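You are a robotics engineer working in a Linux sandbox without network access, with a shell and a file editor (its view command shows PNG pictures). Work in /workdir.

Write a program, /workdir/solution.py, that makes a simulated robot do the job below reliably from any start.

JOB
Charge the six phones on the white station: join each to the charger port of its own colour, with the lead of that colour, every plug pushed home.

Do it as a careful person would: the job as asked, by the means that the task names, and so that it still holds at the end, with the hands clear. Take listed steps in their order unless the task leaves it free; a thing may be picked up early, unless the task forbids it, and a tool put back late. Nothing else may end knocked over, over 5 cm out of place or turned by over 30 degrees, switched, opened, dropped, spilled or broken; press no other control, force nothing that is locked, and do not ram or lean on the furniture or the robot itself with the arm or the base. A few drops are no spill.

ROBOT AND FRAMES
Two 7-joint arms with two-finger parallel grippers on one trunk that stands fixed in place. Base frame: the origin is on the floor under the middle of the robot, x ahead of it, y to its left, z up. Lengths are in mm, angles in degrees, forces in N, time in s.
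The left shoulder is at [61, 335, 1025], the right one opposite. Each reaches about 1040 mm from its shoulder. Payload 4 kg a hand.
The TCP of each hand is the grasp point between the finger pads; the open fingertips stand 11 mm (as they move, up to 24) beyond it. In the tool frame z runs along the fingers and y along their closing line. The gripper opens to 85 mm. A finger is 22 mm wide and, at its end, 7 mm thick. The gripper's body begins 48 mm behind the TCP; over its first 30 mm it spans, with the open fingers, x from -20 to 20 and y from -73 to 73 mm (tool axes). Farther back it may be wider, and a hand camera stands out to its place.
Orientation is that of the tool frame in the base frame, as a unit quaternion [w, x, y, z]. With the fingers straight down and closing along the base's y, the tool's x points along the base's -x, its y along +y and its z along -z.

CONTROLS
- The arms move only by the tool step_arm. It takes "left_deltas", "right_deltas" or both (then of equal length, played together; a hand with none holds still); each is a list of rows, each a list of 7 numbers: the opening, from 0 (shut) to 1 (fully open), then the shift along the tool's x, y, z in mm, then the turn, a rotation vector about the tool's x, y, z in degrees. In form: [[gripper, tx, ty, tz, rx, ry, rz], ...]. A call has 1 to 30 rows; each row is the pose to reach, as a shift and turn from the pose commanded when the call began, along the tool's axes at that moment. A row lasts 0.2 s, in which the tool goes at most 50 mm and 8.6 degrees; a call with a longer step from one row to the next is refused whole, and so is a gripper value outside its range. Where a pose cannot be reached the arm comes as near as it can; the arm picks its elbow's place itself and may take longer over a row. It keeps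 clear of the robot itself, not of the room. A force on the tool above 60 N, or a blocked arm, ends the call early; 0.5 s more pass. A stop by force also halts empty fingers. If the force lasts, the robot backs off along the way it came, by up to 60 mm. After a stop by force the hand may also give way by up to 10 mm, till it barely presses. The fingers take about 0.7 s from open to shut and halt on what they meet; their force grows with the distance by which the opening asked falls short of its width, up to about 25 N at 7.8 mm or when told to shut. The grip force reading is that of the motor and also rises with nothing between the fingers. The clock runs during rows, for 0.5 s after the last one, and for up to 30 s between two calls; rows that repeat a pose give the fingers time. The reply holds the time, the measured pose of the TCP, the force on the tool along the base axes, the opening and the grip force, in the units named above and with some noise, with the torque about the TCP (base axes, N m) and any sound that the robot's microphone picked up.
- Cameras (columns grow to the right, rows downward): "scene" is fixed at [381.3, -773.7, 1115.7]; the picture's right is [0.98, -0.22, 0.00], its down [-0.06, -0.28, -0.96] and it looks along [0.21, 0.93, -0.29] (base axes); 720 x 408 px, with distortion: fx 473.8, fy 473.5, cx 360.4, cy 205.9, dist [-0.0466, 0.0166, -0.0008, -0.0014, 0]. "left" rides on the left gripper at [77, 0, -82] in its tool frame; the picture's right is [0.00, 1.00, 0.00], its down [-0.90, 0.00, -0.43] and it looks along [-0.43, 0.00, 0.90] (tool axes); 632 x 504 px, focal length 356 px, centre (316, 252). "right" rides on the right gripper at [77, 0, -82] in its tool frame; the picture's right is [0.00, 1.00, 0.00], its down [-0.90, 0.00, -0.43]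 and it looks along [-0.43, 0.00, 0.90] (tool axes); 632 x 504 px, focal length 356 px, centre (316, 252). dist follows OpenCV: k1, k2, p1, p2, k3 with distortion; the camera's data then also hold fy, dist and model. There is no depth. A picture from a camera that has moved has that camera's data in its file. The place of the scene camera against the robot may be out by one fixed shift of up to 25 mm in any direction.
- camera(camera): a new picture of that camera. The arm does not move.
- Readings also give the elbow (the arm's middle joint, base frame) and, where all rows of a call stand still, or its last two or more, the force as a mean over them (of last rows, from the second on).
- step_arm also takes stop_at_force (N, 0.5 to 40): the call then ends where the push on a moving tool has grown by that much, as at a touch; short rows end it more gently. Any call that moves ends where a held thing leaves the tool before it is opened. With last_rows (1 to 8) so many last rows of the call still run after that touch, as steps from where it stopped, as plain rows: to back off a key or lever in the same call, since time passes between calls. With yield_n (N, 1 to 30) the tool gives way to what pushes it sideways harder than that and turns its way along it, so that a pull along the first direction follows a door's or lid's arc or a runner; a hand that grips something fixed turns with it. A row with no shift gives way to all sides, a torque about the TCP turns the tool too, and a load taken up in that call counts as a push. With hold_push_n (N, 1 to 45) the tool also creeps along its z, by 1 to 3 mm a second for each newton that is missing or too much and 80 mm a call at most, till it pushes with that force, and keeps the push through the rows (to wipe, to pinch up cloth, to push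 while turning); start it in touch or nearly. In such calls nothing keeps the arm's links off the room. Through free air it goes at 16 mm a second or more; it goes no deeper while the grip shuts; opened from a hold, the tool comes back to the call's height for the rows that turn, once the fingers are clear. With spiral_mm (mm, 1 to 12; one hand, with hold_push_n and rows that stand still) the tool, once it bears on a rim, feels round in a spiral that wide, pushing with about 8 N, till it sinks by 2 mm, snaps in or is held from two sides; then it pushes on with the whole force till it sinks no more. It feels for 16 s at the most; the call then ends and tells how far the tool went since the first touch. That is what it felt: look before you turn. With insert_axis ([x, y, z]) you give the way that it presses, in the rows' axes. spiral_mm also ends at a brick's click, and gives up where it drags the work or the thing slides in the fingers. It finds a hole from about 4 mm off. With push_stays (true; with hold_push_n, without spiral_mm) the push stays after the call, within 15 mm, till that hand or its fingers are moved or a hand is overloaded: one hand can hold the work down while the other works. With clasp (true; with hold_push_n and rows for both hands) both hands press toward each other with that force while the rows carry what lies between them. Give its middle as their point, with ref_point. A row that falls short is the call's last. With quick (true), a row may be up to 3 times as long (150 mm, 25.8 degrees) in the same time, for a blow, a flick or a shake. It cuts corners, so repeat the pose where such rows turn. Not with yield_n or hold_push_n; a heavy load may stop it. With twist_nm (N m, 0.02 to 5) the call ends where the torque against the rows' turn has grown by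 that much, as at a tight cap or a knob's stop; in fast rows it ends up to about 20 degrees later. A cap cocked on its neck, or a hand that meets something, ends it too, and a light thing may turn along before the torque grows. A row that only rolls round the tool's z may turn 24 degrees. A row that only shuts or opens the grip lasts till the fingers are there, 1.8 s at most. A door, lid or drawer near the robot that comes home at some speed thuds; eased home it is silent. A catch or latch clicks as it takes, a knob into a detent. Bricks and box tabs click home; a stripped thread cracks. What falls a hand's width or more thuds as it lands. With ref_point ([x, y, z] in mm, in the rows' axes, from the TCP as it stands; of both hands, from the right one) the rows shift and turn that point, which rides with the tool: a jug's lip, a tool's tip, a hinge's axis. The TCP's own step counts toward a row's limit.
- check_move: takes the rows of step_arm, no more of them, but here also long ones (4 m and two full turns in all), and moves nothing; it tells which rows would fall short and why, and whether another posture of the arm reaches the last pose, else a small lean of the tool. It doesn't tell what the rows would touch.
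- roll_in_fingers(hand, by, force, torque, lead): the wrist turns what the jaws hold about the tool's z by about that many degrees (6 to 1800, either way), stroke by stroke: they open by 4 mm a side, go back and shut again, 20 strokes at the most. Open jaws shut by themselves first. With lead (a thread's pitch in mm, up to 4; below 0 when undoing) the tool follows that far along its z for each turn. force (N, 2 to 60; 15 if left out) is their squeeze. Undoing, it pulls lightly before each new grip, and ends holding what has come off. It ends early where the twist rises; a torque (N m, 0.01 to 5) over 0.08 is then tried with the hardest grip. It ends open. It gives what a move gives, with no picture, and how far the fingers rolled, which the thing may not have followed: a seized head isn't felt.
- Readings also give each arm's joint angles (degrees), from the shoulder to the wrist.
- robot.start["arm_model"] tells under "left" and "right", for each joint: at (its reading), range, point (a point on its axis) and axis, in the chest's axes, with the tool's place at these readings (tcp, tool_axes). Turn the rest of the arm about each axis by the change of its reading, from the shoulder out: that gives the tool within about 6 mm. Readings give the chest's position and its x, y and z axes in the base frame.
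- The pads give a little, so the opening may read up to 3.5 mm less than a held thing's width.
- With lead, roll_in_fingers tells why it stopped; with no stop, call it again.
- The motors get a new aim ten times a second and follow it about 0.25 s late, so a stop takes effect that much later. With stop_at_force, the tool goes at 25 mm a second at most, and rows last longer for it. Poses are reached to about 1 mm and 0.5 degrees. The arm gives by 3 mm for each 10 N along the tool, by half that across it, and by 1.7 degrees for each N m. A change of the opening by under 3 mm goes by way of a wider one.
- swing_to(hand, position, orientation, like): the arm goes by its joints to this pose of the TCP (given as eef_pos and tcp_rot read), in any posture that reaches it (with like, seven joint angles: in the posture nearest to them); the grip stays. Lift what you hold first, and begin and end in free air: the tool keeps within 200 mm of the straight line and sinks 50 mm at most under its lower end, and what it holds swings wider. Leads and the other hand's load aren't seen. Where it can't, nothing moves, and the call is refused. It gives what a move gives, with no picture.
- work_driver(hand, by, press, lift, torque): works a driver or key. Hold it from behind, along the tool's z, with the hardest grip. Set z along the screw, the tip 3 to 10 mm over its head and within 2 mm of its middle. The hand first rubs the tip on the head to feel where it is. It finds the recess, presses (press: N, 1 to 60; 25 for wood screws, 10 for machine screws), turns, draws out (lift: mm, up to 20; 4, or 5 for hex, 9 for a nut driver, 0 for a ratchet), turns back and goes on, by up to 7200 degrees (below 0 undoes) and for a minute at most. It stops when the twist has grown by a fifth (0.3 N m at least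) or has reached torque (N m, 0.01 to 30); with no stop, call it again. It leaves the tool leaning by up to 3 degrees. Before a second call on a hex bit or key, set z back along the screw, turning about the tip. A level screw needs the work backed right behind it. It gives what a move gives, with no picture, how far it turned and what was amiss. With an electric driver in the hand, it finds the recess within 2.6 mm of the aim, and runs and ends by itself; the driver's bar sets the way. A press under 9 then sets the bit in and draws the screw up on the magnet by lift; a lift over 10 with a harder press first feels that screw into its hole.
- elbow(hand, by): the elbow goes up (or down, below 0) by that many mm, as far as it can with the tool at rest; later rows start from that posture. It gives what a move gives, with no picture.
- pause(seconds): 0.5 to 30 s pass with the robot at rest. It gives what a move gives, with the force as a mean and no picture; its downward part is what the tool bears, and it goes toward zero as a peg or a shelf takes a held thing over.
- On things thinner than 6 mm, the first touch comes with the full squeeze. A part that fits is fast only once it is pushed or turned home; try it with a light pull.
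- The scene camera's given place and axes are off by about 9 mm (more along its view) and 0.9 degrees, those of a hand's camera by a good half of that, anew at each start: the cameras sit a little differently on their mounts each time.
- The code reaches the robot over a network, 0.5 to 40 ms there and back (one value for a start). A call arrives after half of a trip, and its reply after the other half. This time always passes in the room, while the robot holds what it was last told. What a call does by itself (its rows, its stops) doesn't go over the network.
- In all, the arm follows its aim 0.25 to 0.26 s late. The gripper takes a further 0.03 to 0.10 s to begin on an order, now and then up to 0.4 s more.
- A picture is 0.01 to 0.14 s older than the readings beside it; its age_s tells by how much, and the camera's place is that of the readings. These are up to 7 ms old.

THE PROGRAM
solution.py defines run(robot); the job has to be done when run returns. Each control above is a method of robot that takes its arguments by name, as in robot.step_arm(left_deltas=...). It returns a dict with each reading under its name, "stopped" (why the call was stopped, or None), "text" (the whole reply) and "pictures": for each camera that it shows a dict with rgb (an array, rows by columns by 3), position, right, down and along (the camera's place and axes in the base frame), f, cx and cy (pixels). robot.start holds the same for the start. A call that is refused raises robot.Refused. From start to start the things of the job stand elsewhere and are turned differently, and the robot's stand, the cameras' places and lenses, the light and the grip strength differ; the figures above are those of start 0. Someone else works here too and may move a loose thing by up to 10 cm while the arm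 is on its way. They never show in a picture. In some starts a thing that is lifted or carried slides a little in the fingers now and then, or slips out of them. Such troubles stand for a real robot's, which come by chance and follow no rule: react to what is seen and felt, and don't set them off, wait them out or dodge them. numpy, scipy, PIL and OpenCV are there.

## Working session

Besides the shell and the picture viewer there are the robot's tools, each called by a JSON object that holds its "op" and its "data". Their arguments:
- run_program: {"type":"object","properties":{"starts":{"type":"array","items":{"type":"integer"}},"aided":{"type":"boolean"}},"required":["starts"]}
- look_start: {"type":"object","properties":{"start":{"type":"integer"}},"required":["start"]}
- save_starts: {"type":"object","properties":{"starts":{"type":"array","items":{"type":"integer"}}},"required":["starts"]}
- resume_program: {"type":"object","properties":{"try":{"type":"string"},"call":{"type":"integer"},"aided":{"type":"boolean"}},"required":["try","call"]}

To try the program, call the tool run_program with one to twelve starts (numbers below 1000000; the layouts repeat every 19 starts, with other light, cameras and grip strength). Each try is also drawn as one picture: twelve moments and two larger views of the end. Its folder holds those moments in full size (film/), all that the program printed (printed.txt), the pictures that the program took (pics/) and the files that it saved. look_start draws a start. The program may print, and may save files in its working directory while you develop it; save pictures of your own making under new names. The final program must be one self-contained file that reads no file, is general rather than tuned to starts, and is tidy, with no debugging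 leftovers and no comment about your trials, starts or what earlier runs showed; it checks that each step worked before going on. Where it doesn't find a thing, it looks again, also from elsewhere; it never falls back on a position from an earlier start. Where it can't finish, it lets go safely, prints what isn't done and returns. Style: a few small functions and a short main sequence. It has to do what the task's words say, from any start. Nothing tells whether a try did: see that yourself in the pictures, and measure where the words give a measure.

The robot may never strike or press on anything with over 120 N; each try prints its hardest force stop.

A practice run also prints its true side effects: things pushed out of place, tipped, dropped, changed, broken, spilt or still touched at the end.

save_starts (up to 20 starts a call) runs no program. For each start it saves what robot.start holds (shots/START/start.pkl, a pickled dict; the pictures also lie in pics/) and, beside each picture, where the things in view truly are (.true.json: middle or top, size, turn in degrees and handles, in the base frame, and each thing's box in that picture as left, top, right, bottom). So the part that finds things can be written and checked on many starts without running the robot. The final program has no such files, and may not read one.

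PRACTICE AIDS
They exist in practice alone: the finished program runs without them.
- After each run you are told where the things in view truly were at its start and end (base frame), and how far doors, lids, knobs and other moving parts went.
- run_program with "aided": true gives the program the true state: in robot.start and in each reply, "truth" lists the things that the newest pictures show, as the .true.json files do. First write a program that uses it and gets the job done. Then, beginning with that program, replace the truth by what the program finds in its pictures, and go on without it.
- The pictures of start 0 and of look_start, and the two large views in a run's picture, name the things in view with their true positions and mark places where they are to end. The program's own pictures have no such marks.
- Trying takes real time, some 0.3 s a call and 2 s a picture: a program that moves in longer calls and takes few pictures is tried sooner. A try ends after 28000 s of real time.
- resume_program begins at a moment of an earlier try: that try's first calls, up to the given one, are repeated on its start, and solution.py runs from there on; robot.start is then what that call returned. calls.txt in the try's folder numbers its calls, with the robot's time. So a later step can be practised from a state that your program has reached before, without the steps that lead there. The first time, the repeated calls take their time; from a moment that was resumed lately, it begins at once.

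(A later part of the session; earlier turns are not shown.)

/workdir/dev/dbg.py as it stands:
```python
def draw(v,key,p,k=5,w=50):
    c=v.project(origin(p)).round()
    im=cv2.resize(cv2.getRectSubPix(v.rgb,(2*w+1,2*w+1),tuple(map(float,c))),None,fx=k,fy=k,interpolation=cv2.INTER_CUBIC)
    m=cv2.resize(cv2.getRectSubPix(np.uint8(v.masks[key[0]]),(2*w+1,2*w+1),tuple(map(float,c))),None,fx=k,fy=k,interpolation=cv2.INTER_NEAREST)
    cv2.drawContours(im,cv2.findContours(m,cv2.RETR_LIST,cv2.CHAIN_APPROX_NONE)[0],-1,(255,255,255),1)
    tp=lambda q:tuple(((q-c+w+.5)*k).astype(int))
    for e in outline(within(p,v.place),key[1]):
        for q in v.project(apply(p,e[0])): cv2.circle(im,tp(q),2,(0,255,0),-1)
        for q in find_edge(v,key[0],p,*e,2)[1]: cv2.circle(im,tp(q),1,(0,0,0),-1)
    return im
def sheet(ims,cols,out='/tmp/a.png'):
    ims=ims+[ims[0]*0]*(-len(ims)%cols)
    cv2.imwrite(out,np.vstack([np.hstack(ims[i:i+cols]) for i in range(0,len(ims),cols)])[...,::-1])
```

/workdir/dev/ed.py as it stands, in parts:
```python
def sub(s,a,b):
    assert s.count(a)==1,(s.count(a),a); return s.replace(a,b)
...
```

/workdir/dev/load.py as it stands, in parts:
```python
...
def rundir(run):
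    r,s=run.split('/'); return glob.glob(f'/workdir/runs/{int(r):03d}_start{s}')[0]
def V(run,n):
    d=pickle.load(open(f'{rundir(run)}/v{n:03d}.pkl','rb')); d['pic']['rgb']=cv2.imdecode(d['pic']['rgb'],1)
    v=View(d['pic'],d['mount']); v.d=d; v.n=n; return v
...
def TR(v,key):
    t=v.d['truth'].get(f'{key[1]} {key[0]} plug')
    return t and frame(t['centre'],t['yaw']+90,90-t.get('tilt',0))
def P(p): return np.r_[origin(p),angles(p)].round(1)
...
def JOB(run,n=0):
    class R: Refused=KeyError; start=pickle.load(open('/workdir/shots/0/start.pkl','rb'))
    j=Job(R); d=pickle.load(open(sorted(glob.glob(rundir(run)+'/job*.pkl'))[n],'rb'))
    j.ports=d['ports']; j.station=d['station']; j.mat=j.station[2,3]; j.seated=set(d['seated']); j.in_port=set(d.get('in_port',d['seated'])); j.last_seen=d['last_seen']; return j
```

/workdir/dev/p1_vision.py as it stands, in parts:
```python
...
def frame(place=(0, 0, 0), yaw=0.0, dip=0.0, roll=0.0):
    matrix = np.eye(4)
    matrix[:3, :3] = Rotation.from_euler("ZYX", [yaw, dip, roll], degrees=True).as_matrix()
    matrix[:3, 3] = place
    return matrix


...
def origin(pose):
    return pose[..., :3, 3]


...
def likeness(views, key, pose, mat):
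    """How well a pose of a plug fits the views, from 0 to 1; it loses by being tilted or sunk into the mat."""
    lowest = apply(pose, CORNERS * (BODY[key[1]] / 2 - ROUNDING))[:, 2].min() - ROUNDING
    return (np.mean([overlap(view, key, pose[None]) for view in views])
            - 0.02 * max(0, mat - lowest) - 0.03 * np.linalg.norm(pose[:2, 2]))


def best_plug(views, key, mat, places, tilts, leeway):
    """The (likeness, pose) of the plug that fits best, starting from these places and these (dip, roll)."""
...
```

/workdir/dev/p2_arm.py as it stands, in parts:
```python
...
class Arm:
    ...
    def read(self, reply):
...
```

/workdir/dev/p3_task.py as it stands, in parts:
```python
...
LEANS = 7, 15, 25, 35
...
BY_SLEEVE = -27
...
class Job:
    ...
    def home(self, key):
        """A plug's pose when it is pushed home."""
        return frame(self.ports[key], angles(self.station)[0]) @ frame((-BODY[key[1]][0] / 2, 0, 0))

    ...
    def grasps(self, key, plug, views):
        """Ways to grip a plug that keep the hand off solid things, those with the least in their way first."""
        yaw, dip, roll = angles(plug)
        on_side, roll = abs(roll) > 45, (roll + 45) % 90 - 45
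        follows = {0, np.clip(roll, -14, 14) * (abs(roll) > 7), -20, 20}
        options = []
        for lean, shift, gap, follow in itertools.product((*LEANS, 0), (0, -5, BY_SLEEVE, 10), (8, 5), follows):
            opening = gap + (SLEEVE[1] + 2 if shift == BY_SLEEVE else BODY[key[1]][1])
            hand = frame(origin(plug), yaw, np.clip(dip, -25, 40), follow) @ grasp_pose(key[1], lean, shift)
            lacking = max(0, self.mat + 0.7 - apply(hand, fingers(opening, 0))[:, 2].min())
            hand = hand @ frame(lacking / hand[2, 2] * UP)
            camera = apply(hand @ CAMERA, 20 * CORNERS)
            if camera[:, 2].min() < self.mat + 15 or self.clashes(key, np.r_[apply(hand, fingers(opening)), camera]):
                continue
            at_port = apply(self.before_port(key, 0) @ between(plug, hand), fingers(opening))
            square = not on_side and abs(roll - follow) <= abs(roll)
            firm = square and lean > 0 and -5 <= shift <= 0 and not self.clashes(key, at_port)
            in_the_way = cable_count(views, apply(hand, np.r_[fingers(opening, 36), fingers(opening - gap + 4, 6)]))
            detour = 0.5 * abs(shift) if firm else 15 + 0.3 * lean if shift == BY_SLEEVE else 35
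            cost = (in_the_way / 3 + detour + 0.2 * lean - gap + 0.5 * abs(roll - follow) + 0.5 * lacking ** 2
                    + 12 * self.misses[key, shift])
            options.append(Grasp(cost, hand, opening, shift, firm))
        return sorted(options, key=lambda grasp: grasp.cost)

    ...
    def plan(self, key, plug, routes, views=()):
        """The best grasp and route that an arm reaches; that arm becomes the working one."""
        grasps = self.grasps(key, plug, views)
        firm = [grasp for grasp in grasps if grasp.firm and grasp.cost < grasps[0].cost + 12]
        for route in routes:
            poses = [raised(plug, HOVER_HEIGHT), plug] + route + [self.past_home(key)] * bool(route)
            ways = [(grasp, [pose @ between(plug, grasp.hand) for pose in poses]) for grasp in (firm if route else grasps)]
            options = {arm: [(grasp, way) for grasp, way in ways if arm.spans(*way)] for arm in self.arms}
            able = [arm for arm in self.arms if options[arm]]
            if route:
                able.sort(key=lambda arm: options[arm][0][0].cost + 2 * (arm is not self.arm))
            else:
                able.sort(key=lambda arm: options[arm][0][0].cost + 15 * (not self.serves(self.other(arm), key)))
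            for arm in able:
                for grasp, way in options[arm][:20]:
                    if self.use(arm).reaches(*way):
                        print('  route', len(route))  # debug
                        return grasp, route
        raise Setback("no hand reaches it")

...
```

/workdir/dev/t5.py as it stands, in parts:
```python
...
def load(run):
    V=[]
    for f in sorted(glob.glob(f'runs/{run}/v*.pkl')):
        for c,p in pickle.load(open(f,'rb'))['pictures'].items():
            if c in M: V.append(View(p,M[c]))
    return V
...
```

```bash
cd /workdir; ls runs | tail -15; ls runs/019_start180 | head -30; cat dev/log.sh dev/ev.sh dev/show.py dev/p9_debug.py dev/p8_drop.py dev/resume.py dev/ed.py dev/load.py
```

```text
018_start160
018_start161
018_start164
019_start171
019_start172
019_start173
019_start174
019_start175
019_start176
019_start177
019_start178
019_start179
019_start180
019_start182
019_start184
all.log
calls.txt
film
film.png
job0054.pkl
job0084.pkl
job0101.pkl
job0103.pkl
job0126.pkl
job0144.pkl
job0146.pkl
job0163.pkl
job0165.pkl
job0190.pkl
job0214.pkl
job0238.pkl
job0261.pkl
job0285.pkl
job0301.pkl
job0308.pkl
job0326.pkl
job0333.pkl
job0358.pkl
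job0376.pkl
job0378.pkl
job0395.pkl
job0397.pkl
job0422.pkl
job0450.pkl
job0473.pkl
#!/bin/sh
# log.sh RUN START
sed -e "s/'stopped in row 3 ([a-z]* hand): it sank and bears again, or is held from two sides'/SANK/; s/'the [a-z]* tool went since the first touch: /went /; s/the force on the tool changed by as much as was asked.*got/FORCE/; s/ step_arm//; s/np.float64//; s/[][(),']//g; s/  */ /g; s/\.0 / /g; s/ large/L/; s/ small/S/; s/stopped in row/row/; s/ hand:/:/; s/measure/m/; s/ t=[0-9.]*//" /workdir/runs/$(printf %03d $1)_start$2/log.txt | grep -v "recover\|pushed True" | cut -c1-150
#!/bin/sh
# ev.sh RUN START... : the setbacks in one line each
r=$1; shift
for s in "$@"; do echo "== $s"; sh /workdir/dev/log.sh $r $s | grep -E "^The|pop|left the tool|thud" | grep -v dropped | sed 's/ plug:/:/; s/^The//; s/it is nowhere to be seen/UNSEEN/; s/it cant be plugged in from how it lay/HOWLAY/; s/the fingers missed it/MISSED/; s/the hand was stopped on its way/STOPPED/; s/no hand reaches it/NOREACH/; s/the other hand couldnt take it to its port/OTHER/; s/it has slid in the fingers/SLID/' | cut -c1-50 | uniq -c | sed 's/^ *//; s/^1 *//' | tr '\n' '|'; echo; done
import sys,pickle,numpy as np,cv2,glob
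# show.py run cols scale n n:crop ...
r,*st=sys.argv[1].split('/'); run=glob.glob(f'/workdir/runs/{int(r):03d}_*'+('start'+st[0] if st else ''))[0]; cols=int(sys.argv[2]); sc=float(sys.argv[3]); ims=[]
for a in sys.argv[4:]:
    n,*c=a.split(':'); d=pickle.load(open(f'{run}/v{int(n):03d}.pkl','rb'))
    im=cv2.imdecode(d['pic']['rgb'],1)[...,::-1]
    if c: c=[int(x) for x in c[0].split(',')]; im=im[c[1]:c[3],c[0]:c[2]]
    im=cv2.resize(im,None,fx=sc,fy=sc,interpolation=cv2.INTER_CUBIC if sc>1 else cv2.INTER_AREA)
    cv2.putText(im,n+d['side'][0],(3,14),0,.5,(0,255,255),1); ims.append(im)
h=max(i.shape[0] for i in ims); w=max(i.shape[1] for i in ims)
o=np.zeros(((len(ims)+cols-1)//cols*h,cols*w,3),np.uint8)
for k,i in enumerate(ims): o[k//cols*h:k//cols*h+i.shape[0],k%cols*w:k%cols*w+i.shape[1]]=i
cv2.imwrite('/tmp/a.png',o)


# ======== development logging ========
import pickle, time as _time
np.set_printoptions(precision=2, suppress=True, linewidth=200)
_D = {'n': 0, 'truth': {}, 't': 0, 'calls': 0, 'key': None}
_LOG = open('all.log', 'w') if __name__ != 'solution' else None
class _Spy:
    def __init__(s, robot): s._r = robot; s.start = robot.start; s.Refused = robot.Refused
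    def __getattr__(s, name):
        def call(**kw):
            r = getattr(s._r, name)(**kw)
            _D['calls'] += 1; _D['t'] = r.get('t', _D['t']); _D['last'] = r
            if name == 'camera' and 'truth' in r: _D['truth'] = {t['name']: t for t in r['truth']}
            extra = [l[:170] for l in r['text'].split('\n') if not l.startswith(('t:', 'left_', 'right_', 'chest', 'taken', 'stops so far', 'every row', 'left joints', 'right joints'))]
            extra = [l.replace('; the commanded pose is now the measured one', '') for l in extra]
            _LOG.write(f"{_D['calls']} {_D['t']} {name} " + ' '.join(f"{h[0]} {r.get(h + '_eef_pos')} {r.get(h + '_width')} {r.get(h + '_force')} {r.get(h + '_joint angles')}" for h in ('left', 'right') if h + '_deltas' in kw or h in kw.values()) + f' {extra}\n'); _LOG.flush()
            if extra and name != 'check_move': print('   #', _D['calls'], _D['t'], name, extra)
            for h in ('left', 'right'):
                if np.linalg.norm(r.get(h + '_force', 0)) > 4 and 'spiral_mm' not in kw: print('   #', _D['calls'], 'force', h, r[h + '_force'], r[h + '_eef_pos'])
            return r
        return call
def _tr(key):
    t = _D['truth'].get(f'{key[1]} {key[0]} plug')
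    return t and (t['centre'], (t['yaw'] + 270) % 360 - 180, 90 - t.get('tilt', 0))
_look = Arm.look
def _look2(self):
    v = _look(self); _D['n'] += 1; v.n = _D['n']
    pic = dict(_D['last']['pictures'][self.side]); pic['rgb'] = cv2.imencode('.png', pic['rgb'])[1]
    pickle.dump(dict(pic=pic, mount=self.mount, hand=self.pose, side=self.side, width=self.width, truth=_D['truth'], key=_D['key'], call=_D['calls']), open(f'v{v.n:03d}.pkl', 'wb'))
    return v
Arm.look = _look2
_mp = measure_plug
def measure_plug(views, key, *a):
    s, p = _mp(views, key, *a)
    if key == _D['key'] and (len(views) > 2 or s < 0.8) or key != _D['key'] and s > 0.72: print('  measure', [v.n for v in views], key, round(s, 2), None if p is None else np.r_[origin(p), angles(p)].round(1), _tr(key) or '')
    return s, p
def _wrap(name):
    f = getattr(Job, name)
    def g(self, *a, **k):
        if a and isinstance(a[0], tuple): _D['key'] = a[0]
        print(f'[{_D["calls"]} t={_D["t"]} v={_D["n"]}]', name, *[x for x in a if isinstance(x, (tuple, str))])
        try: return f(self, *a, **k)
        finally: pickle.dump(dict(ports=self.ports, station=self.station, mounts={a.side: a.mount for a in self.arms}, seated=self.seated, in_port=self.in_port, last_seen=self.last_seen, first=self.arms[0].side), open(f'job{_D["calls"]:04d}.pkl', 'wb'))
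    setattr(Job, name, g)
for _n in ('survey', 'plug_in', 'recover'): _wrap(_n)
_run = run
def run(robot):
    t = _time.time()
    try:
        with open('log.txt', 'w', buffering=1) as f, contextlib.redirect_stdout(f): _run(_Spy(robot))
    finally:
        L = [l for l in open('log.txt') if l.startswith(('The ', 'All', 'Not', 'Giving')) and 'dropped' not in l]; print(sum('DROP' in l for l in L), 'drops', sum('plug:' in l for l in L), 'setbacks', L[-1:], 'real', round(_time.time() - t), 'sim', _D['t'], 'pics', _D['n'])


# ======== practice harness: lets carried plugs fall, to test the recovery ========
_mv = Job.move
_F = {'n': 0, 'rng': None}
def _move(self, *goals, **o):
    if _F['rng'] is None: _F['rng'] = np.random.default_rng(int(abs(np.sum(self.arm.robot.start['left_force']) * 1e3 + self.arm.robot.start['pictures']['left']['rgb'].sum())) if 'pictures' in self.arm.robot.start and self.arm.robot.start['pictures'] else 1)
    p = 0 if self.held is None or _F['n'] >= 5 else 0.45 if len(goals) > 5 else 0.2 if o.get('step') == 20 else 0.005 if o.get('stop_at_force') == 8 else 0
    if _F['rng'].random() >= p: return _mv(self, *goals, **o)
    _F['n'] += 1; a = self.arm
    poses = a.path(goals, o['step'], 6) + [goals[-1]] * 2; k = _F['rng'].integers(0, len(poses) - 2 if _F['rng'].random() < 0.25 else min(14, len(poses) - 2))
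    poses = poses[:k + 2]
    while len(poses) > 30: n = min(30, len(poses) - 5); a.step(poses[:n]); poses = poses[n:]
    rows = a.rows(poses)
    for r in rows[a.side + '_deltas'][-2:]: r[0] = 0.3
    a.read(a.robot.step_arm(**rows)); a.grip(0)
    print('The DROP', _D['key'], len(goals), k, within(self.station, origin(a.pose @ self.held)).round(), a.width)
    raise Setback('dropped')
Job.move = _move
import sys,pickle,base64,subprocess,glob
# resume.py RUN/START CALL [extra code]
r,s=sys.argv[1].split('/'); call=int(sys.argv[2])
f=[f for f in sorted(glob.glob(f'/workdir/runs/{int(r):03d}_start{s}/job*.pkl')) if int(f[-8:-4])<=call][-1]
d=pickle.load(open(f,'rb')); st=pickle.load(open('/workdir/shots/0/start.pkl','rb')); d['start']={k:st[k] for k in ('arm_model','chest position')}
subprocess.run(['sh','/workdir/dev/build.sh'])
open('/workdir/solution.py','a').write(f'''
import base64
_S = pickle.loads(base64.b64decode({base64.b64encode(pickle.dumps(d))!r}))
_init = _Spy.__init__
def _init2(s, robot): _init(s, robot); s.start = {{**_S['start'], **robot.start, **robot.pause(seconds=0.5)}}; _D['calls'] = {call} + 1
_Spy.__init__ = _init2
def _prepare(self):
    self.ports, self.station, self.seated, self.in_port, self.last_seen = [_S[k] for k in ('ports', 'station', 'seated', 'in_port', 'last_seen')]
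    self.mat = self.station[2, 3]
    for a in self.arms: a.mount[:] = _S['mounts'][a.side]
    if self.arm.side != _S['first']: self.arms.reverse()
Job.prepare = _prepare
{sys.argv[3] if len(sys.argv)>3 else ''}
''')
print(f)
def sub(s,a,b):
    assert s.count(a)==1,(s.count(a),a); return s.replace(a,b)
def block(s,a,b,new):
    assert s.count(a)==1,(s.count(a),a)
    i=s.index(a); j=s.index(b,i) if b else len(s); return s[:i]+new+s[j:]
import sys,pickle,glob
exec(open('/workdir/dev/p1_vision.py').read()); exec(open('/workdir/dev/p2_arm.py').read()); exec(open('/workdir/dev/dbg.py').read())
np.set_printoptions(precision=2, suppress=True, linewidth=200)
def rundir(run):
    r,s=run.split('/'); return glob.glob(f'/workdir/runs/{int(r):03d}_start{s}')[0]
def V(run,n):
    d=pickle.load(open(f'{rundir(run)}/v{n:03d}.pkl','rb')); d['pic']['rgb']=cv2.imdecode(d['pic']['rgb'],1)
    v=View(d['pic'],d['mount']); v.d=d; v.n=n; return v
def J(run): return pickle.load(open(sorted(glob.glob(rundir(run)+'/job*.pkl'))[0],'rb'))
def TR(v,key):
    t=v.d['truth'].get(f'{key[1]} {key[0]} plug')
    return t and frame(t['centre'],t['yaw']+90,90-t.get('tilt',0))
def P(p): return np.r_[origin(p),angles(p)].round(1)
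exec(open('/workdir/dev/p3_task.py').read())
def JOB(run,n=0):
    class R: Refused=KeyError; start=pickle.load(open('/workdir/shots/0/start.pkl','rb'))
    j=Job(R); d=pickle.load(open(sorted(glob.glob(rundir(run)+'/job*.pkl'))[n],'rb'))
    j.ports=d['ports']; j.station=d['station']; j.mat=j.station[2,3]; j.seated=set(d['seated']); j.in_port=set(d.get('in_port',d['seated'])); j.last_seen=d['last_seen']; return j
```

```bash
cd /workdir; sh dev/log.sh 019 180 | tail -90
```

```text
dev/log.sh: line 3: printf: 019: invalid octal number
sed: can't read /workdir/runs/001_start180/log.txt: No such file or directory
```

```bash
cd /workdir; sh dev/log.sh 19 180 | tail -130 | cut -c1-130 | head -105; tail -40 runs/019_start180/printed.txt | cut -c1-200
```

```text
 set down at 570.21 94.22 767.39 90 53.872541596635514
 # 331 659.9 "row 6 right: FORCE"
333 v=63 plug_in orangeS
 route 2
 m 64 65 66 orangeS 0.89 564.9 100.6 771.5 98.5 0.5 0.1 
 route 2
 grip right 20.5 0 True -6 0. -7. -0. short -0.5 -0.2 0.5 12.5
 hold -0.4 0 -0.4 0.04
 # 356 726.1 went 7.6 -1.4 2.1 heard: snap SANK
358 v=67 plug_in pinkL
 route 16
 m 68 69 70 pinkL 0.9 539.1 331.4 772.5 89.7 -0.2 -1.4 539 331 772 90 0
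 route 16
 grip left 24 0 True -6 -0. -7. 1. short -0.2 -0.4 1.4 16.2
 # 375 766 heard: thud
The DROP pinkL 16 7 -90. 287. 128. 0.1
TheL pink plug: dropped.
378 v=70 plug_in pinkL
 route 16
 m 71 72 73 pinkL 0.9 603.7 315.3 779.8 57.1 -7.2 2.4 604 315 780 57 -6
 route 16
 grip left 24 0 True 0 0. -7. -2. short 2.2 0.7 1. 16.3
 # 394 808.6 heard: thud
The DROP pinkL 16 12 -95. 267. 198. 0.0
TheL pink plug: dropped.
397 v=73 plug_in pinkL
 route 16
 m 74 75 76 pinkL 0.93 609.6 301.5 777.9 32. -2.7 3.5 610 301 777 31 -2
 route 16
 grip left 24 0 True 6 2. -35. -4. short -1.1 -0.5 -0.1 16.4
 hold 2.4 -1 -1.3 0.04
 # 420 870.8 went 8.5 -0.2 2 heard: snap SANK
425 v=77 plug_in blueS
 route 16
 m 78 79 80 blueS 0.87 651.1 329.2 771.6 89.3 1.5 -1.1 651 328 771 90 0
 route 16
 grip left 20.5 0 True -6 -0. -7. 1. short 0.9 0.2 0.4 12.3
 hold -0.9 1 -1 0.08
 # 448 945.8 went 7.2 0.1 1.8 heard: snap SANK
450 v=81 plug_in blueL
 route 2
 m 82 83 84 blueL 0.91 604.9 329.6 772.5 76.3 1.6 0.2 605 329 772 76 1
 route 2
 grip left 24 0 True -6 0. -7. -0. short -1. 2. 0.7 15.8
 hold -1.7 -1 -1.4 0.03
 # 471 984.7 went 7.9 -0.7 1.2 heard: snap SANK
473 v=85 plug_in pinkS
 route 2
 m 86 87 88 pinkS 0.88 555.3 335.5 772.5 86.1 1.1 -2.2 556 334 771 86 0
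 route 2
 grip left 20.5 0 True -6 -0. -7. 2. short -1.6 -1.7 0.1 12.4
 hold -1.1 4 -1.7 0.07
 # 494 1025.6 went 6.8 -0.2 1.5 heard: snap SANK
 inspect orangeS -1.0
 inspect purpleL -0.9
 inspect purpleS -1.4
 inspect orangeL -0.8
 inspect pinkS -1.8
 inspect blueL -1.7
 inspect pinkL -0.3
 inspect blueS -1.6
 inspect redL -1.2
 inspect yellowS 3.6
 inspect yellowL 0.6
 inspect redS -1.6
534 v=101 plug_in yellowS
 inspect yellowS 3.6
 route 1
 # 541 1075 "row 6 left: FORCE"
 grip left 20.5 0 True -7 -0. -7. 0. short 0.9 -1.4 2.6 0.0
TheS yellow plug: the fingers missed it.
544 v=102 plug_in yellowS
 inspect yellowS 6.2
 route 1
 grip left 20.5 -5 True -4 -0. -7. 0. short 0.9 -1.3 1.7 0.0
TheS yellow plug: the fingers missed it.
554 v=103 plug_in yellowS
 inspect yellowS 6.3
 route 1
 grip left 20.5 0 True 5 -0. -7. 0. short -0.6 -1.1 1.5 0.0
TheS yellow plug: the fingers missed it.
564 v=104 plug_in yellowS
 inspect yellowS 6.5
 route 1
 grip left 20.5 -5 True 8 -0. -7. 0. short 0.5 -0.1 -1. 0.0
TheS yellow plug: the fingers missed it.
574 v=105 plug_in yellowS
 inspect yellowS 6.7
 route 1
 grip left 20.5 0 True 17 -0. -7. 0. short -0.8 0.7 0.4 0.0
TheS yellow plug: the fingers missed it.
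584 v=106 plug_in yellowS
 inspect yellowS 6.6
TheS yellow plug: no hand reaches it.
589 v=107 plug_in yellowS
 inspect yellowS 6.4
TheS yellow plug: no hand reaches it.
594 v=108 plug_in yellowS
 inspect yellowS 6.6
TheS yellow plug: no hand reaches it.
599 v=109 plug_in yellowS
 inspect yellowS 6.9
TheS yellow plug: no hand reaches it.
604 v=110 plug_in yellowS
 inspect yellowS 6.4
5 drops 16 setbacks ['Not plugged in: small yellow plug.\n'] real 2964 sim 1209.2 pics 127
```

```bash
cd /workdir; sh dev/log.sh 19 180 | head -60 | cut -c1-150; python3 dev/show.py 19/180 3 2 99:200,130,440,330 102:200,130,440,330 103:200,130,440,330 104:200,130,440,330 110:200,130,440,330 100:200,130,440,330
```

```text
4 v=0 survey
survey 16 9 12 13 10 12 12 10 10 7 10 9 8 0.12 685.14 44.06 767.39
61 v=18 plug_in redS
 route 2
 m 19 20 21 redS 0.9 650.2 116. 771.9 90. 0.9 0.3 651 115 771 90 0
 route 2
 grip left 20.5 0 True -6 0. -7. -0. short -0.6 -0.1 0.6 12.4
 hold -1.1 0 -1.1 0.07
 # 82 151.3 went 7.5 0.3 1.8 heard: snap SANK
84 v=22 plug_in redL
 route 2
 m 23 24 25 redL 0.94 599.5 146.2 772.1 -91.6 1. 1.2 599 146 772 -92 0
 route 2
 grip left 24 0 True -6 0. -7. -1. short 0.5 -0.1 0.4 16.1
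The DROP redL 2 12 -63. 101. 79. 0.2
TheL red plug: dropped.
103 v=25 plug_in redL
 route 2
 m 26 27 28 redL 0.93 627.6 157.9 774.4 -82.8 7.7 1.6 628 158 774 -83 8
 route 2
 grip left 24 0 True -5 0. -7. -2. short -0.2 -0. 1.8 16.1
 hold -1.1 -2 -0.1 0.02
 # 124 241.8 went 7 -1.5 0.9 heard: snap SANK
126 v=29 plug_in yellowS
 route 16
 m 30 31 32 yellowS 0.9 578.3 -96.5 772. 90.1 -0.3 -0.2 578 -98 771 90 0
 route 16
 grip right 20.5 0 True -1 -0. -35. 0. short 0.4 0.1 0.1 12.3
The DROP yellowS 16 1 -91. -144. 77. 0.0
TheS yellow plug: dropped.
146 v=32 plug_in yellowS
 route 16
 m 33 34 35 yellowS 0.91 585.7 -101.2 772.2 86.5 0.6 -2.6 585 -103 771 87 0
 route 16
 grip right 17.5 0 True 12 -1. -25. 3. short 1.7 0.5 -0.4 12.4
The DROP yellowS 16 8 -76. -97. 207. 0.0
TheS yellow plug: dropped.
165 v=35 plug_in yellowL
 route 16
 m 36 37 38 yellowL 0.9 545.8 -90.2 772.2 116.7 0.5 -2.3 546 -90 772 117 0
 route 16
 grip right 24 0 True 0 -2. -35. 3. short 0.4 -0. 0.3 15.9
 hold 4.5 1 -1.2 0.03
 # 188 371.6 went 9.1 0.5 1.8 heard: snap SANK
190 v=39 plug_in yellowS
 route 2
 m 40 41 42 yellowS 0.91 640.2 -23. 771.7 -71. -0.6 10.3 640 -22 771 -71 0
 route 2
 grip left 20.5 0 True -1 1. -7. -10. short -0.3 -0.1 0.5 12.5
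 hold -0.9 -9 -0.7 0.12
 # 212 424 went 7 0.6 1.9 heard: snap SANK
214 v=43 plug_in purpleL
 m 44 45 purpleS 0.75 607.2 -96.6 778.2 90.9 -1.7 0.8 650 -98 771 90 0
 route 2
 m 44 45 46 purpleL 0.92 610.4 -94.7 771.8 89.9 0. 0.4 610 -95 772 90 0
 route 2
 grip right 24 0 True -6 0. -7. -0. short -1.3 -1.7 0.5 16.2
 hold -0 -2 0.8 0.03
 # 236 472.9 went 7.7 0.3 1.1 heard: snap SANK
238 v=47 plug_in purpleS
```

View /tmp/a.png

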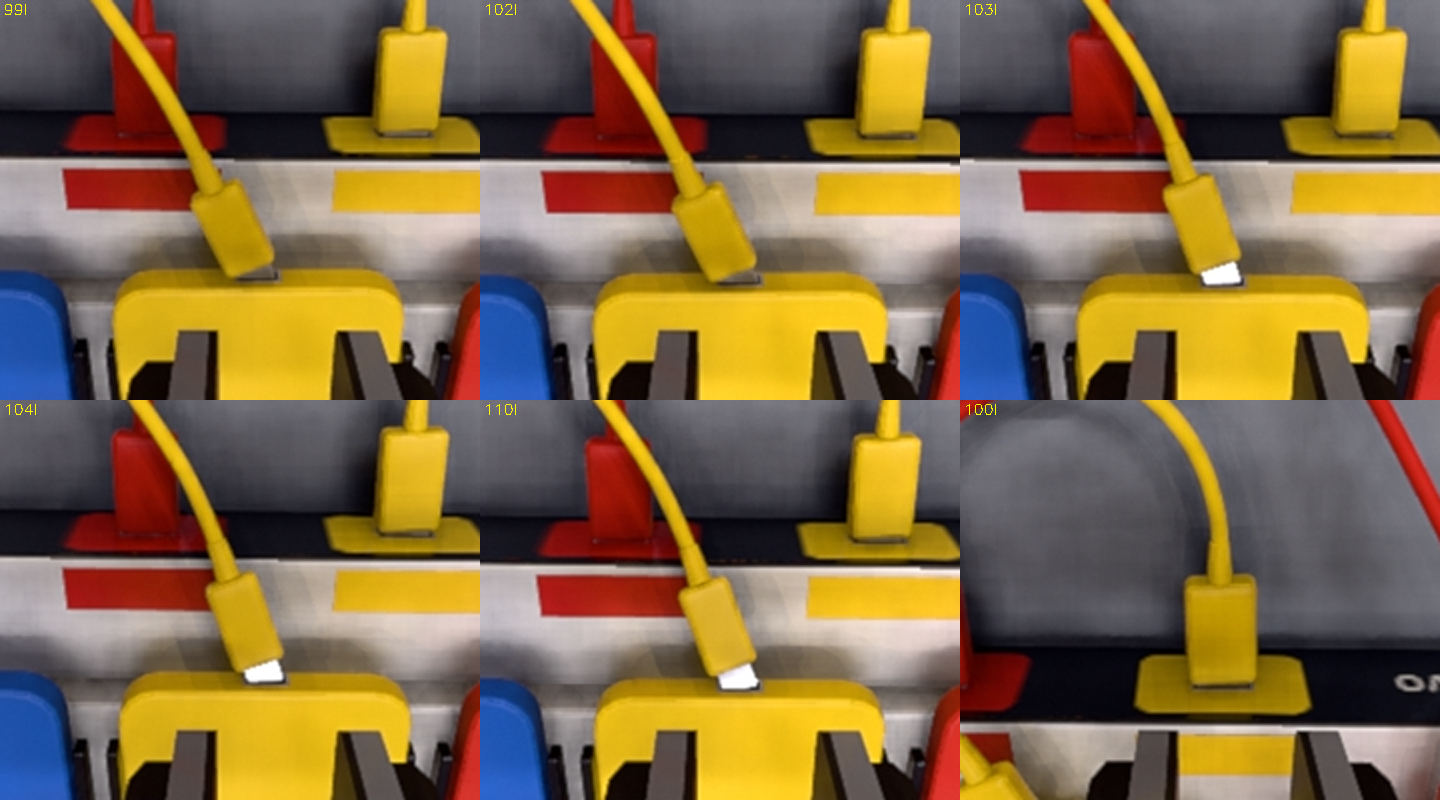

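```bash
cd /workdir; cat > /tmp/t.py <<'E'
exec(open('/workdir/dev/load.py').read())
j=JOB('19/180'); key=('yellow','small'); print(P(j.home(key)))
last=None
for n in range(42,112):
    d=pickle.load(open(f"{rundir('19/180')}/v{n:03d}.pkl",'rb'))
    t=d['truth'].get('small yellow plug')
    s=t and (t['centre'],t['yaw'],t.get('tilt'))
    if s and s!=last: print(n,d['call'],s); last=s
print(t)
E
python3 /tmp/t.py; sh dev/log.sh 19 180 | sed -n 60,100p | cut -c1-150
```

```text
[697.3 175.9 823.5  -0.1   0.    0. ]
42 200 ([640.0, -22.0, 771.0], -161.0, 90)
43 209 ([656.0, 176.0, 823.0], -91.0, 90)
44 218 ([697.0, 176.0, 824.0], -90.0, 87)
47 233 ([697.0, 176.0, 824.0], -90.0, 88)
48 241 ([697.0, 176.0, 824.0], -89.0, 89)
52 265 ([697.0, 176.0, 824.0], -89.0, 90)
55 280 ([697.0, 176.0, 823.0], -89.0, 90)
59 303 ([696.0, 174.0, 823.0], -86.0, 90)
60 312 ([695.0, 169.0, 822.0], -70.0, 96)
63 328 ([695.0, 169.0, 824.0], -68.0, 87)
64 337 ([695.0, 169.0, 824.0], -68.0, 89)
67 353 ([695.0, 169.0, 824.0], -67.0, 90)
68 362 ([695.0, 168.0, 823.0], -67.0, 91)
77 417 ([695.0, 168.0, 823.0], -67.0, 92)
78 428 ([695.0, 168.0, 823.0], -66.0, 92)
82 453 ([695.0, 168.0, 823.0], -66.0, 93)
103 547 ([695.0, 171.0, 818.0], -71.0, 106)
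105 567 ([695.0, 171.0, 818.0], -72.0, 108)
106 577 ([696.0, 171.0, 816.0], -72.0, 112)
107 587 ([696.0, 171.0, 816.0], -72.0, 113)
{'name': 'small yellow plug', 'centre': [696.0, 171.0, 816.0], 'size': [12.0, 7.0, 38.0], 'yaw': -72.0, 'tilt': 113, 'foot_top_z': [805.0, 828.0]}
238 v=47 plug_in purpleS
 route 2
 m 48 49 50 purpleS 0.89 644.4 -90.8 771.8 48. -0.5 4.6 643 -92 771 48 0
 route 2
 grip right 20.5 0 True -4 1. -7. -5. short -1.1 0.8 0.6 12.4
 hold -1.2 -6 -0.6 0.09
 # 259 511.1 went 6.8 0.7 1.3 heard: snap SANK
261 v=51 plug_in orangeL
 route 2
 m 52 53 54 orangeL 0.91 538.3 118.5 772.2 90.1 0.1 -0.1 
 route 2
 grip left 24 0 True -6 -0. -7. 0. short -0.6 -0.2 0.8 16.0
 hold -0.8 -2 -0.8 0.09
 # 283 568.2 went 8 -0.7 1.4 heard: snap SANK
285 v=55 plug_in orangeS
 route 2
 m 56 57 58 orangeS 0.88 573.3 115.6 772.2 96.2 -1.4 11.4 
 route 2
 grip right 20.5 0 True 4 1. -7. -11. short -0.1 -1.7 1.4 12.3
 # 301 604.4 "row 3 right: FORCE"
 # 301 force right 7.3 -0.4 -4.3 573.7 110.2 795.9
TheS orange plug: the hand was stopped on its way.
 set down at 570.21 99.22 767.39 90 56.54007435823718
 # 306 611.6 "row 17 right: FORCE"
308 v=59 plug_in orangeS
 route 2
 m 60 61 62 orangeS 0.9 569.3 98.9 771.3 95.6 0.5 5. 
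 route 2
 # 323 force right -1.4 -0.3 4.1 571.3 94.6 795.1
 # 324 force right 2.6 0.8 3.8 574.5 94.7 795.5
 grip right 20.5 0 True 7 1. -7. -5. short 0.4 -4.8 2.6 12.2
 # 326 655.8 row 5 right: the held thing left the tool
TheS orange plug: the hand was stopped on its way.
 set down at 570.21 94.22 767.39 90 53.872541596635514
 # 331 659.9 "row 6 right: FORCE"
333 v=63 plug_in orangeS
 route 2
 m 64 65 66 orangeS 0.89 564.9 100.6 771.5 98.5 0.5 0.1 
 route 2
 grip right 20.5 0 True -6 0. -7. -0. short -0.5 -0.2 0.5 12.5
 hold -0.4 0 -0.4 0.04
```

```bash
cd /workdir; for p in 1_vision 2_arm 3_task; do cp dev/p$p.py dev/p${p%%_*}_v19.py; done
cat > dev/build.sh <<'E'
cd /workdir
if [ "$1" = final ]; then cat dev/p1_vision.py dev/p2_arm.py dev/p3_task.py | grep -v '# debug$' > solution.py
else cat dev/p1_vision.py dev/p2_arm.py dev/p3_task.py dev/p9_debug.py > solution.py; fi
python3 -c "import solution"
E
cat > /tmp/t.py <<'E'
exec(open('/workdir/dev/load.py').read())
import time
j=JOB('19/180')
for key,ns,gap in [(('yellow','small'),(98,99,100),3.6),(('yellow','small'),(99,100),3.6),(('yellow','small'),(99,),3.6),(('yellow','small'),(110,),6.5),(('yellow','large'),(99,100,101),2),(('red','large'),(97,98,99),2),(('red','small'),(100,101),2),(('blue','small'),(96,97,98),2)]:
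    vs=[V('19/180',n) for n in ns]; st=j.home(key)@frame((-gap,0,0)); t=time.time()
    s,p=best_plug(vs,key,j.mat,[origin(st)],[(-20,0)],[9,9,9,20,20,20])
    print(key,ns,round(likeness(vs,key,st,j.mat),2),round(s,2),P(p),P(TR(vs[0],key)),round(time.time()-t,1))
E
python3 /tmp/t.py
```

```text
('yellow', 'small') (98, 99, 100) 0.17 0.3 [693.9 173.6 825.8  63.1  -8.8 -29.3] [695. 168. 823.  24.  -3.   0.] 1.1
('yellow', 'small') (99, 100) 0.26 0.44 [692.9 172.9 824.6  68.6 -12.5 -23.8] [695. 168. 823.  24.  -3.   0.] 0.7
('yellow', 'small') (99,) 0.18 0.44 [698.8 172.2 816.6  46.   13.5  -8.4] [695. 168. 823.  24.  -3.   0.] 0.3
('yellow', 'small') (110,) 0.26 0.74 [695.5 171.  818.6  24.9 -34.   19.2] [696. 171. 816.  18. -23.  -0.] 0.3
('yellow', 'large') (99, 100, 101) 0.6 0.66 [672.2 213.5 787.3   2.8  -2.8   6.9] [672. 213. 788.   3.   0.   0.] 0.9
('red', 'large') (97, 98, 99) 0.56 0.61 [673.4 145.9 787.5  -2.9  -0.2  -3.8] [673. 146. 788.  -1.   0.   0.] 1.0
('red', 'small') (100, 101) 0.5 0.57 [ 699.7  263.1  821.9 -178.9   -0.6    0.8] [698. 263. 823.   1.  -2.  -0.] 0.6
('blue', 'small') (96, 97, 98) 0.45 0.5 [ 698.9   88.5  823.8 -179.6    3.5    0.1] [697.  88. 823.   1.   0.   0.] 0.9
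```

```bash
cd /workdir; cat > /tmp/e.py <<'E'
exec(open('/workdir/dev/ed.py').read())
f='/workdir/dev/p3_task.py'; s=open(f).read()
s=sub(s,'''        options = []
        for lean, shift, gap, follow in itertools.product((*LEANS, 0), (0, -5, BY_SLEEVE, 10), (8, 5), follows):
''','''        # A plug that is loose in its port may stand askew; wide fingers pass it and set it straight.
        gaps = (30, 18, 8) if key in self.in_port else (8, 5)
        options = []
        for lean, shift, gap, follow in itertools.product((*LEANS, 0), (0, -5, BY_SLEEVE, 10), gaps, follows):
''')
s=sub(s,'''        firm = [grasp for grasp in grasps if grasp.firm and grasp.cost < grasps[0].cost + 12]
''','''        firm = [grasp for grasp in grasps if grasp.firm and (key in self.in_port or grasp.cost < grasps[0].cost + 12)]
''')
open(f,'w').write(s)
E
python3 /tmp/e.py; python3 dev/resume.py 19/180 534 "_S['seated'].discard(('yellow','small')); TRIES=1
Job.verify = lambda self: [self.inspect(k) for k in [('yellow','small'),('yellow','large')]] and True"
```

```text
/workdir/runs/019_start180/job0496.pkl
```

{"op": "resume_program", "data": {"try": "019_start180", "call": 534, "aided": true}}

```text
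start 180: the program ran to its end; ended at 1106 s after 23 calls; force stops 0; side effects: none; picture: runs/020_start180/film.png
truly, at the start (base frame, mm): red lead middle [630.0, 24.0, 770.0]; large red plug middle [611.0, 118.0, 772.0], turned 0.0 degrees; small red plug middle [651.0, 115.0, 771.0], turned 0.0 degrees; yellow lead middle [558.0, -189.0, 770.0]; large yellow plug middle [538.0, -95.0, 772.0], turned 0.0 degrees; small yellow plug middle [578.0, -98.0, 771.0], turned 0.0 degrees; blue lead middle [631.0, 237.0, 770.0]; large blue plug middle [611.0, 331.0, 772.0], turned 0.0 degrees; small blue plug middle [651.0, 328.0, 771.0], turned 0.0 degrees; pink lead middle [559.0, 237.0, 770.0]; large pink plug middle [539.0, 331.0, 772.0], turned 0.0 degrees; small pink plug middle [579.0, 328.0, 771.0], turned 0.0 degrees; purple lead middle [630.0, -189.0, 770.0]; large purple plug middle [610.0, -95.0, 772.0], turned 0.0 degrees; small purple plug middle [650.0, -98.0, 771.0], turned 0.0 degrees; orange lead middle [559.0, 24.0, 770.0]
truly, at the end (base frame, mm): red lead middle [613.0, 218.0, 789.0]; large red plug middle [674.0, 146.0, 788.0], turned -91.0 degrees; small red plug middle [698.0, 263.0, 823.0], turned -89.0 degrees; yellow lead middle [617.0, 153.0, 815.0]; large yellow plug middle [672.0, 213.0, 788.0], turned -88.0 degrees; small yellow plug middle [696.0, 175.0, 823.0], turned -89.0 degrees; blue lead middle [609.0, 47.0, 791.0]; large blue plug middle [673.0, 10.0, 788.0], turned -91.0 degrees; small blue plug middle [697.0, 88.0, 823.0], turned -89.0 degrees; pink lead middle [622.0, 60.0, 804.0]; large pink plug middle [673.0, 78.0, 788.0], turned -90.0 degrees; small pink plug middle [697.0, -1.0, 824.0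], turned -90.0 degrees; purple lead middle [605.0, -102.0, 803.0]; large purple plug middle [673.0, -126.0, 788.0], turned -89.0 degrees; small purple plug middle [697.0, -89.0, 823.0], turned -90.0 degrees; orange lead middle [610.0, -107.0, 812.0]
0 drops 0 setbacks ['All twelve plugs are pushed home.\n'] real 119 sim 1105.7 pics 4
```

```bash
cd /workdir; cat runs/020_start180/log.txt | cut -c1-200;  python3 dev/show.py 20/180 3 2 1:200,130,440,330 2:200,130,440,330 3:200,130,440,330
```

```text
[535 t=0 v=0] plug_in ('yellow', 'small')
  inspect ('yellow', 'small') 4.0
  route 1
  grip left (np.float64(42.5), 0, True) -29 [-0. -7.  0.] short [ 1.2  0.5 -0.6] 12.4
   # 544 1088.0 step_arm ['the left tool went since the first touch: [7.1, 0.5, 3.0]', 'stopped in row 3 (left hand): it sank and bears again, or is held from two sides']
   # 545 force left [-20.5, 3.5, 5.8] [697.6, 176.3, 846.7]
  pushed False -0.2
  inspect ('yellow', 'small') 0.4
  inspect ('yellow', 'large') 0.6
All twelve plugs are pushed home.
```

View /tmp/a.png

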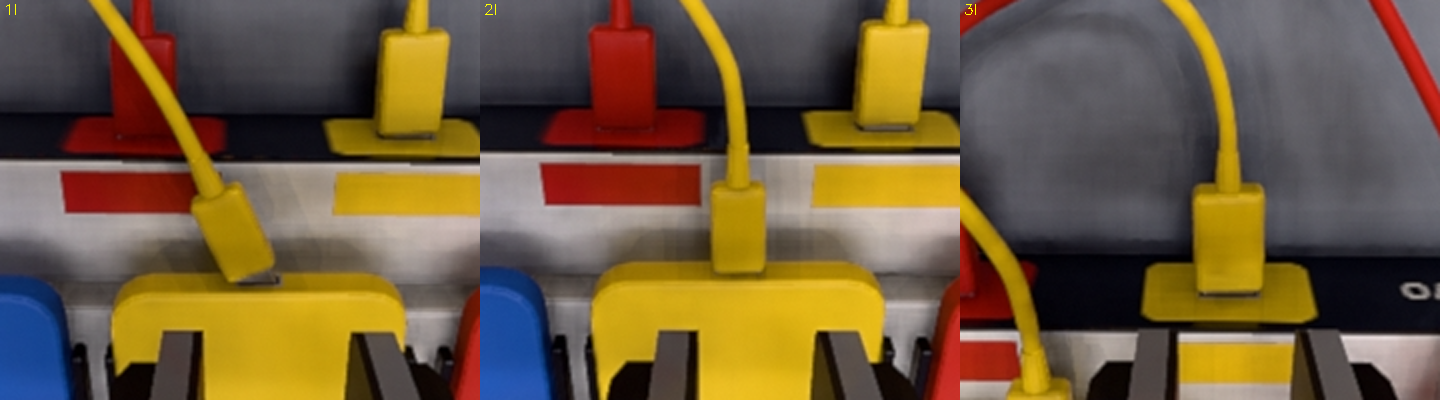

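```bash
cd /workdir; grep -l "pop" runs/*/all.log runs/*/log.txt runs/*/printed.txt 2>/dev/null | head; grep -H "pop" runs/*/log.txt runs/*/printed.txt 2>/dev/null | cut -c1-220 | head; cat runs/01[6-9]_*/log.txt | grep inspect | awk '{print $3, $NF}' | python3 -c "
import sys,numpy as np,collections
d=collections.defaultdict(list)
for l in sys.stdin:
    k,v=l.split()
    if v!='None': d[k].append(float(v))
for k,v in d.items(): v=np.sort(v); print(k,len(v),np.percentile(v,[0,5,50,90,95]),v[-24:])
"; cat runs/01[6-9]_*/all.log | grep -o "heard: [a-z, ]*" | sort | uniq -c
```

```text
runs/013_start1/all.log
runs/013_start13/all.log
runs/017_start129/all.log
runs/017_start137/all.log
runs/013_start1/log.txt
runs/013_start13/log.txt
runs/017_start129/log.txt
runs/017_start137/log.txt
runs/013_start1/log.txt:   # 384 631.1 step_arm ['heard: pop']
runs/013_start13/log.txt:   # 474 816.4 step_arm ['heard: pop']
runs/013_start13/log.txt:   # 1009 1540.4 step_arm ['heard: pop', 'stops so far: 1, the hardest at 60 N']
runs/017_start129/log.txt:   # 599 1119.4 step_arm ['heard: pop']
runs/017_start137/log.txt:   # 719 1135.8 step_arm ['heard: pop']
'small') 365 [-3.1  -2.08 -1.4  -0.64  6.4 ] [ 3.6  3.6  6.2  6.3  6.4  6.4  6.5  6.5  6.6  6.6  6.6  6.6  6.6  6.7
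  6.9 12.3 12.3 12.5 13.2 13.7 14.1 15.9 17.4 19.3]
'large') 345 [-2.1 -1.7 -0.9 -0.3 -0.2] [-0.2 -0.2 -0.2 -0.2 -0.2 -0.2 -0.2 -0.2 -0.2 -0.2 -0.1 -0.1 -0.   0.2
  0.2  0.3  0.3  0.6  0.7  0.7  0.8  1.7  1.8  3.7]
      2 heard: pop
    560 heard: snap
     17 heard: thud
      1 heard: thud, thud
```

```bash
cd /workdir; grep -H inspect runs/01[6-9]_*/log.txt | awk '$NF!="None" && $NF+0>0.1 && $NF+0<6' | cut -c6-80; for x in "13 1" "13 13" "17 129" "17 137"; do echo == $x; sh dev/log.sh $x | grep -B4 -A3 "pop" | cut -c1-110; sh dev/log.sh $x | grep inspect | head -14 | tr '\n' ' '; done
```

```text
016_start120/log.txt:  inspect ('yellow', 'large') 0.3
016_start121/log.txt:  inspect ('yellow', 'large') 3.7
016_start125/log.txt:  inspect ('pink', 'small') 0.2
017_start129/log.txt:  inspect ('yellow', 'large') 0.7
017_start129/log.txt:  inspect ('blue', 'small') 0.3
017_start129/log.txt:  inspect ('yellow', 'large') 0.7
017_start135/log.txt:  inspect ('blue', 'small') 0.9
017_start135/log.txt:  inspect ('yellow', 'large') 0.2
019_start176/log.txt:  inspect ('pink', 'large') 0.2
019_start178/log.txt:  inspect ('orange', 'large') 1.7
019_start178/log.txt:  inspect ('orange', 'large') 1.8
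019_start179/log.txt:  inspect ('pink', 'small') 2.8
019_start179/log.txt:  inspect ('pink', 'small') 2.9
019_start180/log.txt:  inspect ('yellow', 'small') 3.6
019_start180/log.txt:  inspect ('yellow', 'large') 0.6
019_start180/log.txt:  inspect ('yellow', 'small') 3.6
019_start180/log.txt:  inspect ('yellow', 'large') 0.8
019_start184/log.txt:  inspect ('red', 'large') 0.3
019_start184/log.txt:  inspect ('yellow', 'small') 3.1
== 13 1
TheL blue plug: it cant be plugged in from how it lay.
 # 378 621.9 right hand out of reach approached as far as the arm can: row 3 row 3: joint 4 at its end 1 is at
 set down at 639.99 204.81 767.65 12.583870356794222
 # 383 force right -3.2 2.1 3.7 640.7 183 801.1
 # 384 631.1 heard: pop
384 v=66 plug_in blueL
 m 67 68 69 blueL 0.9 644.7 203.6 774.6 69.6 12.4 -1.2 644 204 775 70 12
 grip left 24 0 True -4 -0. -15. 1. short -0.1 15.9
 inspect orangeS -1.8  inspect purpleL -1.4  inspect purpleS -1.7  inspect orangeL -0.4  inspect pinkS -1.3  inspect blueL -1.6  inspect pinkL -0.2  inspect blueS -1.8  inspect redL -0.3  inspect yellowS None  inspect yellowL 0.4  inspect redS -0.9  inspect orangeS -1.8  inspect purpleL -1.1 == 13 13
 # 456 786.6 left hand out of reach approached as far as the arm can: row 3 row 3: joint 4 at its end 1 is at 
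458 v=82 plug_in blueL
 m 83 84 85 blueL 0.92 592.2 118.2 776.1 47.6 23.1 -3.4 591 119 777 49 21
 grip left 24 -5 True 12 -1. -15. 4. short 0.6 16.2
 # 474 816.4 heard: pop
 hold 0.5 3 1.0
 # 479 828.6 went 5.8 0.3 2.9 SANK
 pushed False 2.4
--
 inspect yellowS 6.3
 # 1006 1534.9 stops so far: 1 the hardest at 60 N
 # 1007 1537.4 stops so far: 1 the hardest at 60 N
 # 1008 1538.9 stops so far: 1 the hardest at 60 N
 # 1009 1540.4 heard: pop stops so far: 1 the hardest at 60 N
 grip left 20.5 0 True 17 -0. -7. 0. short 1 0.0
TheS yellow plug: the fingers missed it.
 # 1010 1541.9 stops so far: 1 the hardest at 60 N
 inspect blueL -1.7  inspect blueL 1.5  inspect blueL -2.4  inspect orangeS -2.2  inspect purpleL -1.5  inspect purpleS -1.5  inspect orangeL -0.9  inspect pinkS 1.9  inspect blueL None  inspect pinkL -0.3  inspect blueS -1.1  inspect redL 0.2  inspect yellowS -1.2  inspect yellowL 0.3 == 17 129
 m 106 107 blueS 0.78 687.3 102.1 771.8 68.1 -5.7 -11. 686 101 771 -115 0
 route 0
 m 106 107 108 blueS 0.84 687.8 101.9 771.3 65.5 -2.3 -2.6 686 101 771 -115 0
 route 0
 # 599 1119.4 heard: pop
 # 599 force left -0.4 0.2 4.5 673.6 70.7 793.6
 # 600 force left -0.2 -1.2 4.6 673.7 71.1 793.4
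 grip left 14.6 -27 False 37 -0. -7. 3. short -0.6 0.1 0.2 3.1
 inspect pinkL None  inspect orangeS -1.8  inspect purpleL -1.5  inspect purpleS -1.5  inspect orangeL -0.8  inspect pinkS -0.5  inspect blueL -1.1  inspect blueS 12.3  inspect redL -0.7  inspect yellowS -1.6  inspect yellowL 0.7  inspect redS None  inspect blueS 12.3  inspect orangeS -2.0 == 17 137
 route 0
 # 715 1127.9 "row 6 left: FORCE"
 # 716 force left 2.1 0.6 3.7 658.9 207.5 797.4
 grip left 14.6 -27 False 18 0. -15. -2. short 0.4 -0.5 3.1 1.8
 # 719 1135.8 heard: pop
 hand over 2 15 25 35 False 19.4
TheS blue plug: the other hand couldnt take it to its port.
 set down at 584.51 150.22 767.75 90 52.11890908527853
 inspect orangeS -1.7  inspect purpleL -1.5  inspect purpleS -1.7  inspect orangeL -1.5  inspect blueL -1.9  inspect blueS -2.5  inspect redL -2.0  inspect yellowS -3.0  inspect yellowL -1.6  inspect redS None  inspect orangeS -1.3  inspect purpleL -1.7  inspect purpleS -1.6  inspect orangeL -1.5 
```

```bash
cd /workdir; for x in "16 121" "19 179" "19 184"; do echo == $x; sh dev/log.sh $x | awk '/inspect/{f=1} f' | tr '\n' '|' | cut -c1-900; echo; done
```

```text
== 16 121
 inspect yellowL 3.7| route 1| grip right 24 0 True -7 -0. -7. 0. short -0.3 0.5 -1.3 16.0| # 183 340.8 went 4.8 1.2 0.7 heard: snap SANK|185 v=38 plug_in purpleL| m 39 40 purpleS 0.8 516.6 -239.1 778.5 92.5 -2.8 2.9 561 -240 771 91 0| route 2| m 39 40 41 purpleL 0.88 520.7 -236.8 771.8 90.8 -0.3 -0.5 521 -237 772 91 0| route 2| grip right 24 0 True -5 -0. -7. 0. short -0.1 -0.7 0.5 15.9| hold -1.1 1 -0.0| # 206 382.3 went 7.9 0 1.1 heard: snap SANK|208 v=42 plug_in purpleS| route 2| m 43 44 45 purpleS 0.9 554.1 -233. 771.6 48.7 0.1 -0.8 554 -234 771 49 0| route 2| # 221 403.8 "row 6 right: FORCE"| grip right 20.5 0 True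 -6 -0. -7. 1. short 0.1 -1.3 0.4 12.5| hold -1 -1 0.4| # 229 418.3 went 6.6 0.5 1.2 heard: snap SANK|231 v=46 plug_in orangeL| route 2| m 47 48 49 orangeL 0.92 445.9 -25.1 773.1 91.1 -0.3 0.7 | route 2| grip right 24 0 True -5 0. -7. -1. short 0.4 -0.4 0.3 15.9| hold -1.

== 19 179
 inspect orangeS -1.5| inspect purpleL -1.1| inspect purpleS -1.0| inspect orangeL -0.5| inspect pinkS 2.8| inspect blueL -0.4| inspect pinkL -0.6| inspect blueS -0.8| inspect redL -0.8| inspect yellowS -1.6| inspect yellowL -0.4| inspect redS -1.1|1331 v=285 plug_in pinkS| inspect pinkS 2.9| route 1| grip left 20.5 0 True -7 0. -7. -0. short 0.4 0.4 0.3 12.3| # 1340 2396.8 went 0.8 0.8 0.1| pushed False -1.6| inspect orangeS -1.5| inspect purpleL -1.4| inspect purpleS -1.4| inspect orangeL -0.8| inspect pinkS -0.2| inspect blueL -0.5| inspect pinkL -0.6| inspect blueS -1.2| inspect redL -0.9| inspect yellowS -1.6| inspect yellowL -0.3| inspect redS -1.1|All twelve plugs are pushed home.|

== 19 184
 inspect orangeS -1.4| inspect purpleL -1.3| inspect purpleS -0.9| inspect orangeL -0.6| inspect pinkS -0.7| inspect blueL -0.9| inspect pinkL -0.8| inspect blueS -1.4| inspect redL 0.3| inspect yellowS 19.3| inspect yellowL -0.3| inspect redS -1.3|727 v=139 plug_in yellowS| inspect yellowS -1.5| route 1| grip left 20.5 -5 True -4 0. -7. -0. short -0.3 0.5 0.4 13.3| # 736 1341.5 went 0.2 1 3.3| pushed False -2.1| inspect orangeS -1.5| inspect purpleL -1.1| inspect purpleS -0.8| inspect orangeL -0.8| inspect pinkS -1.0| inspect blueL -0.9| inspect pinkL -0.7| inspect blueS -1.6| inspect redL -0.1| inspect yellowS 3.1| inspect yellowL -0.3| inspect redS -1.5|776 v=152 plug_in yellowS| inspect yellowS -1.6| route 1| grip left 20.5 -5 True -4 0. -7. -0. short -0.3 0.4 0.7 12.5| # 785 1406.5 went 0.3 1.8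 0.2| pushed False -2.1| inspect orangeS -1.5| inspect purpleL -1.1| inspect purpleS -1.0|
```

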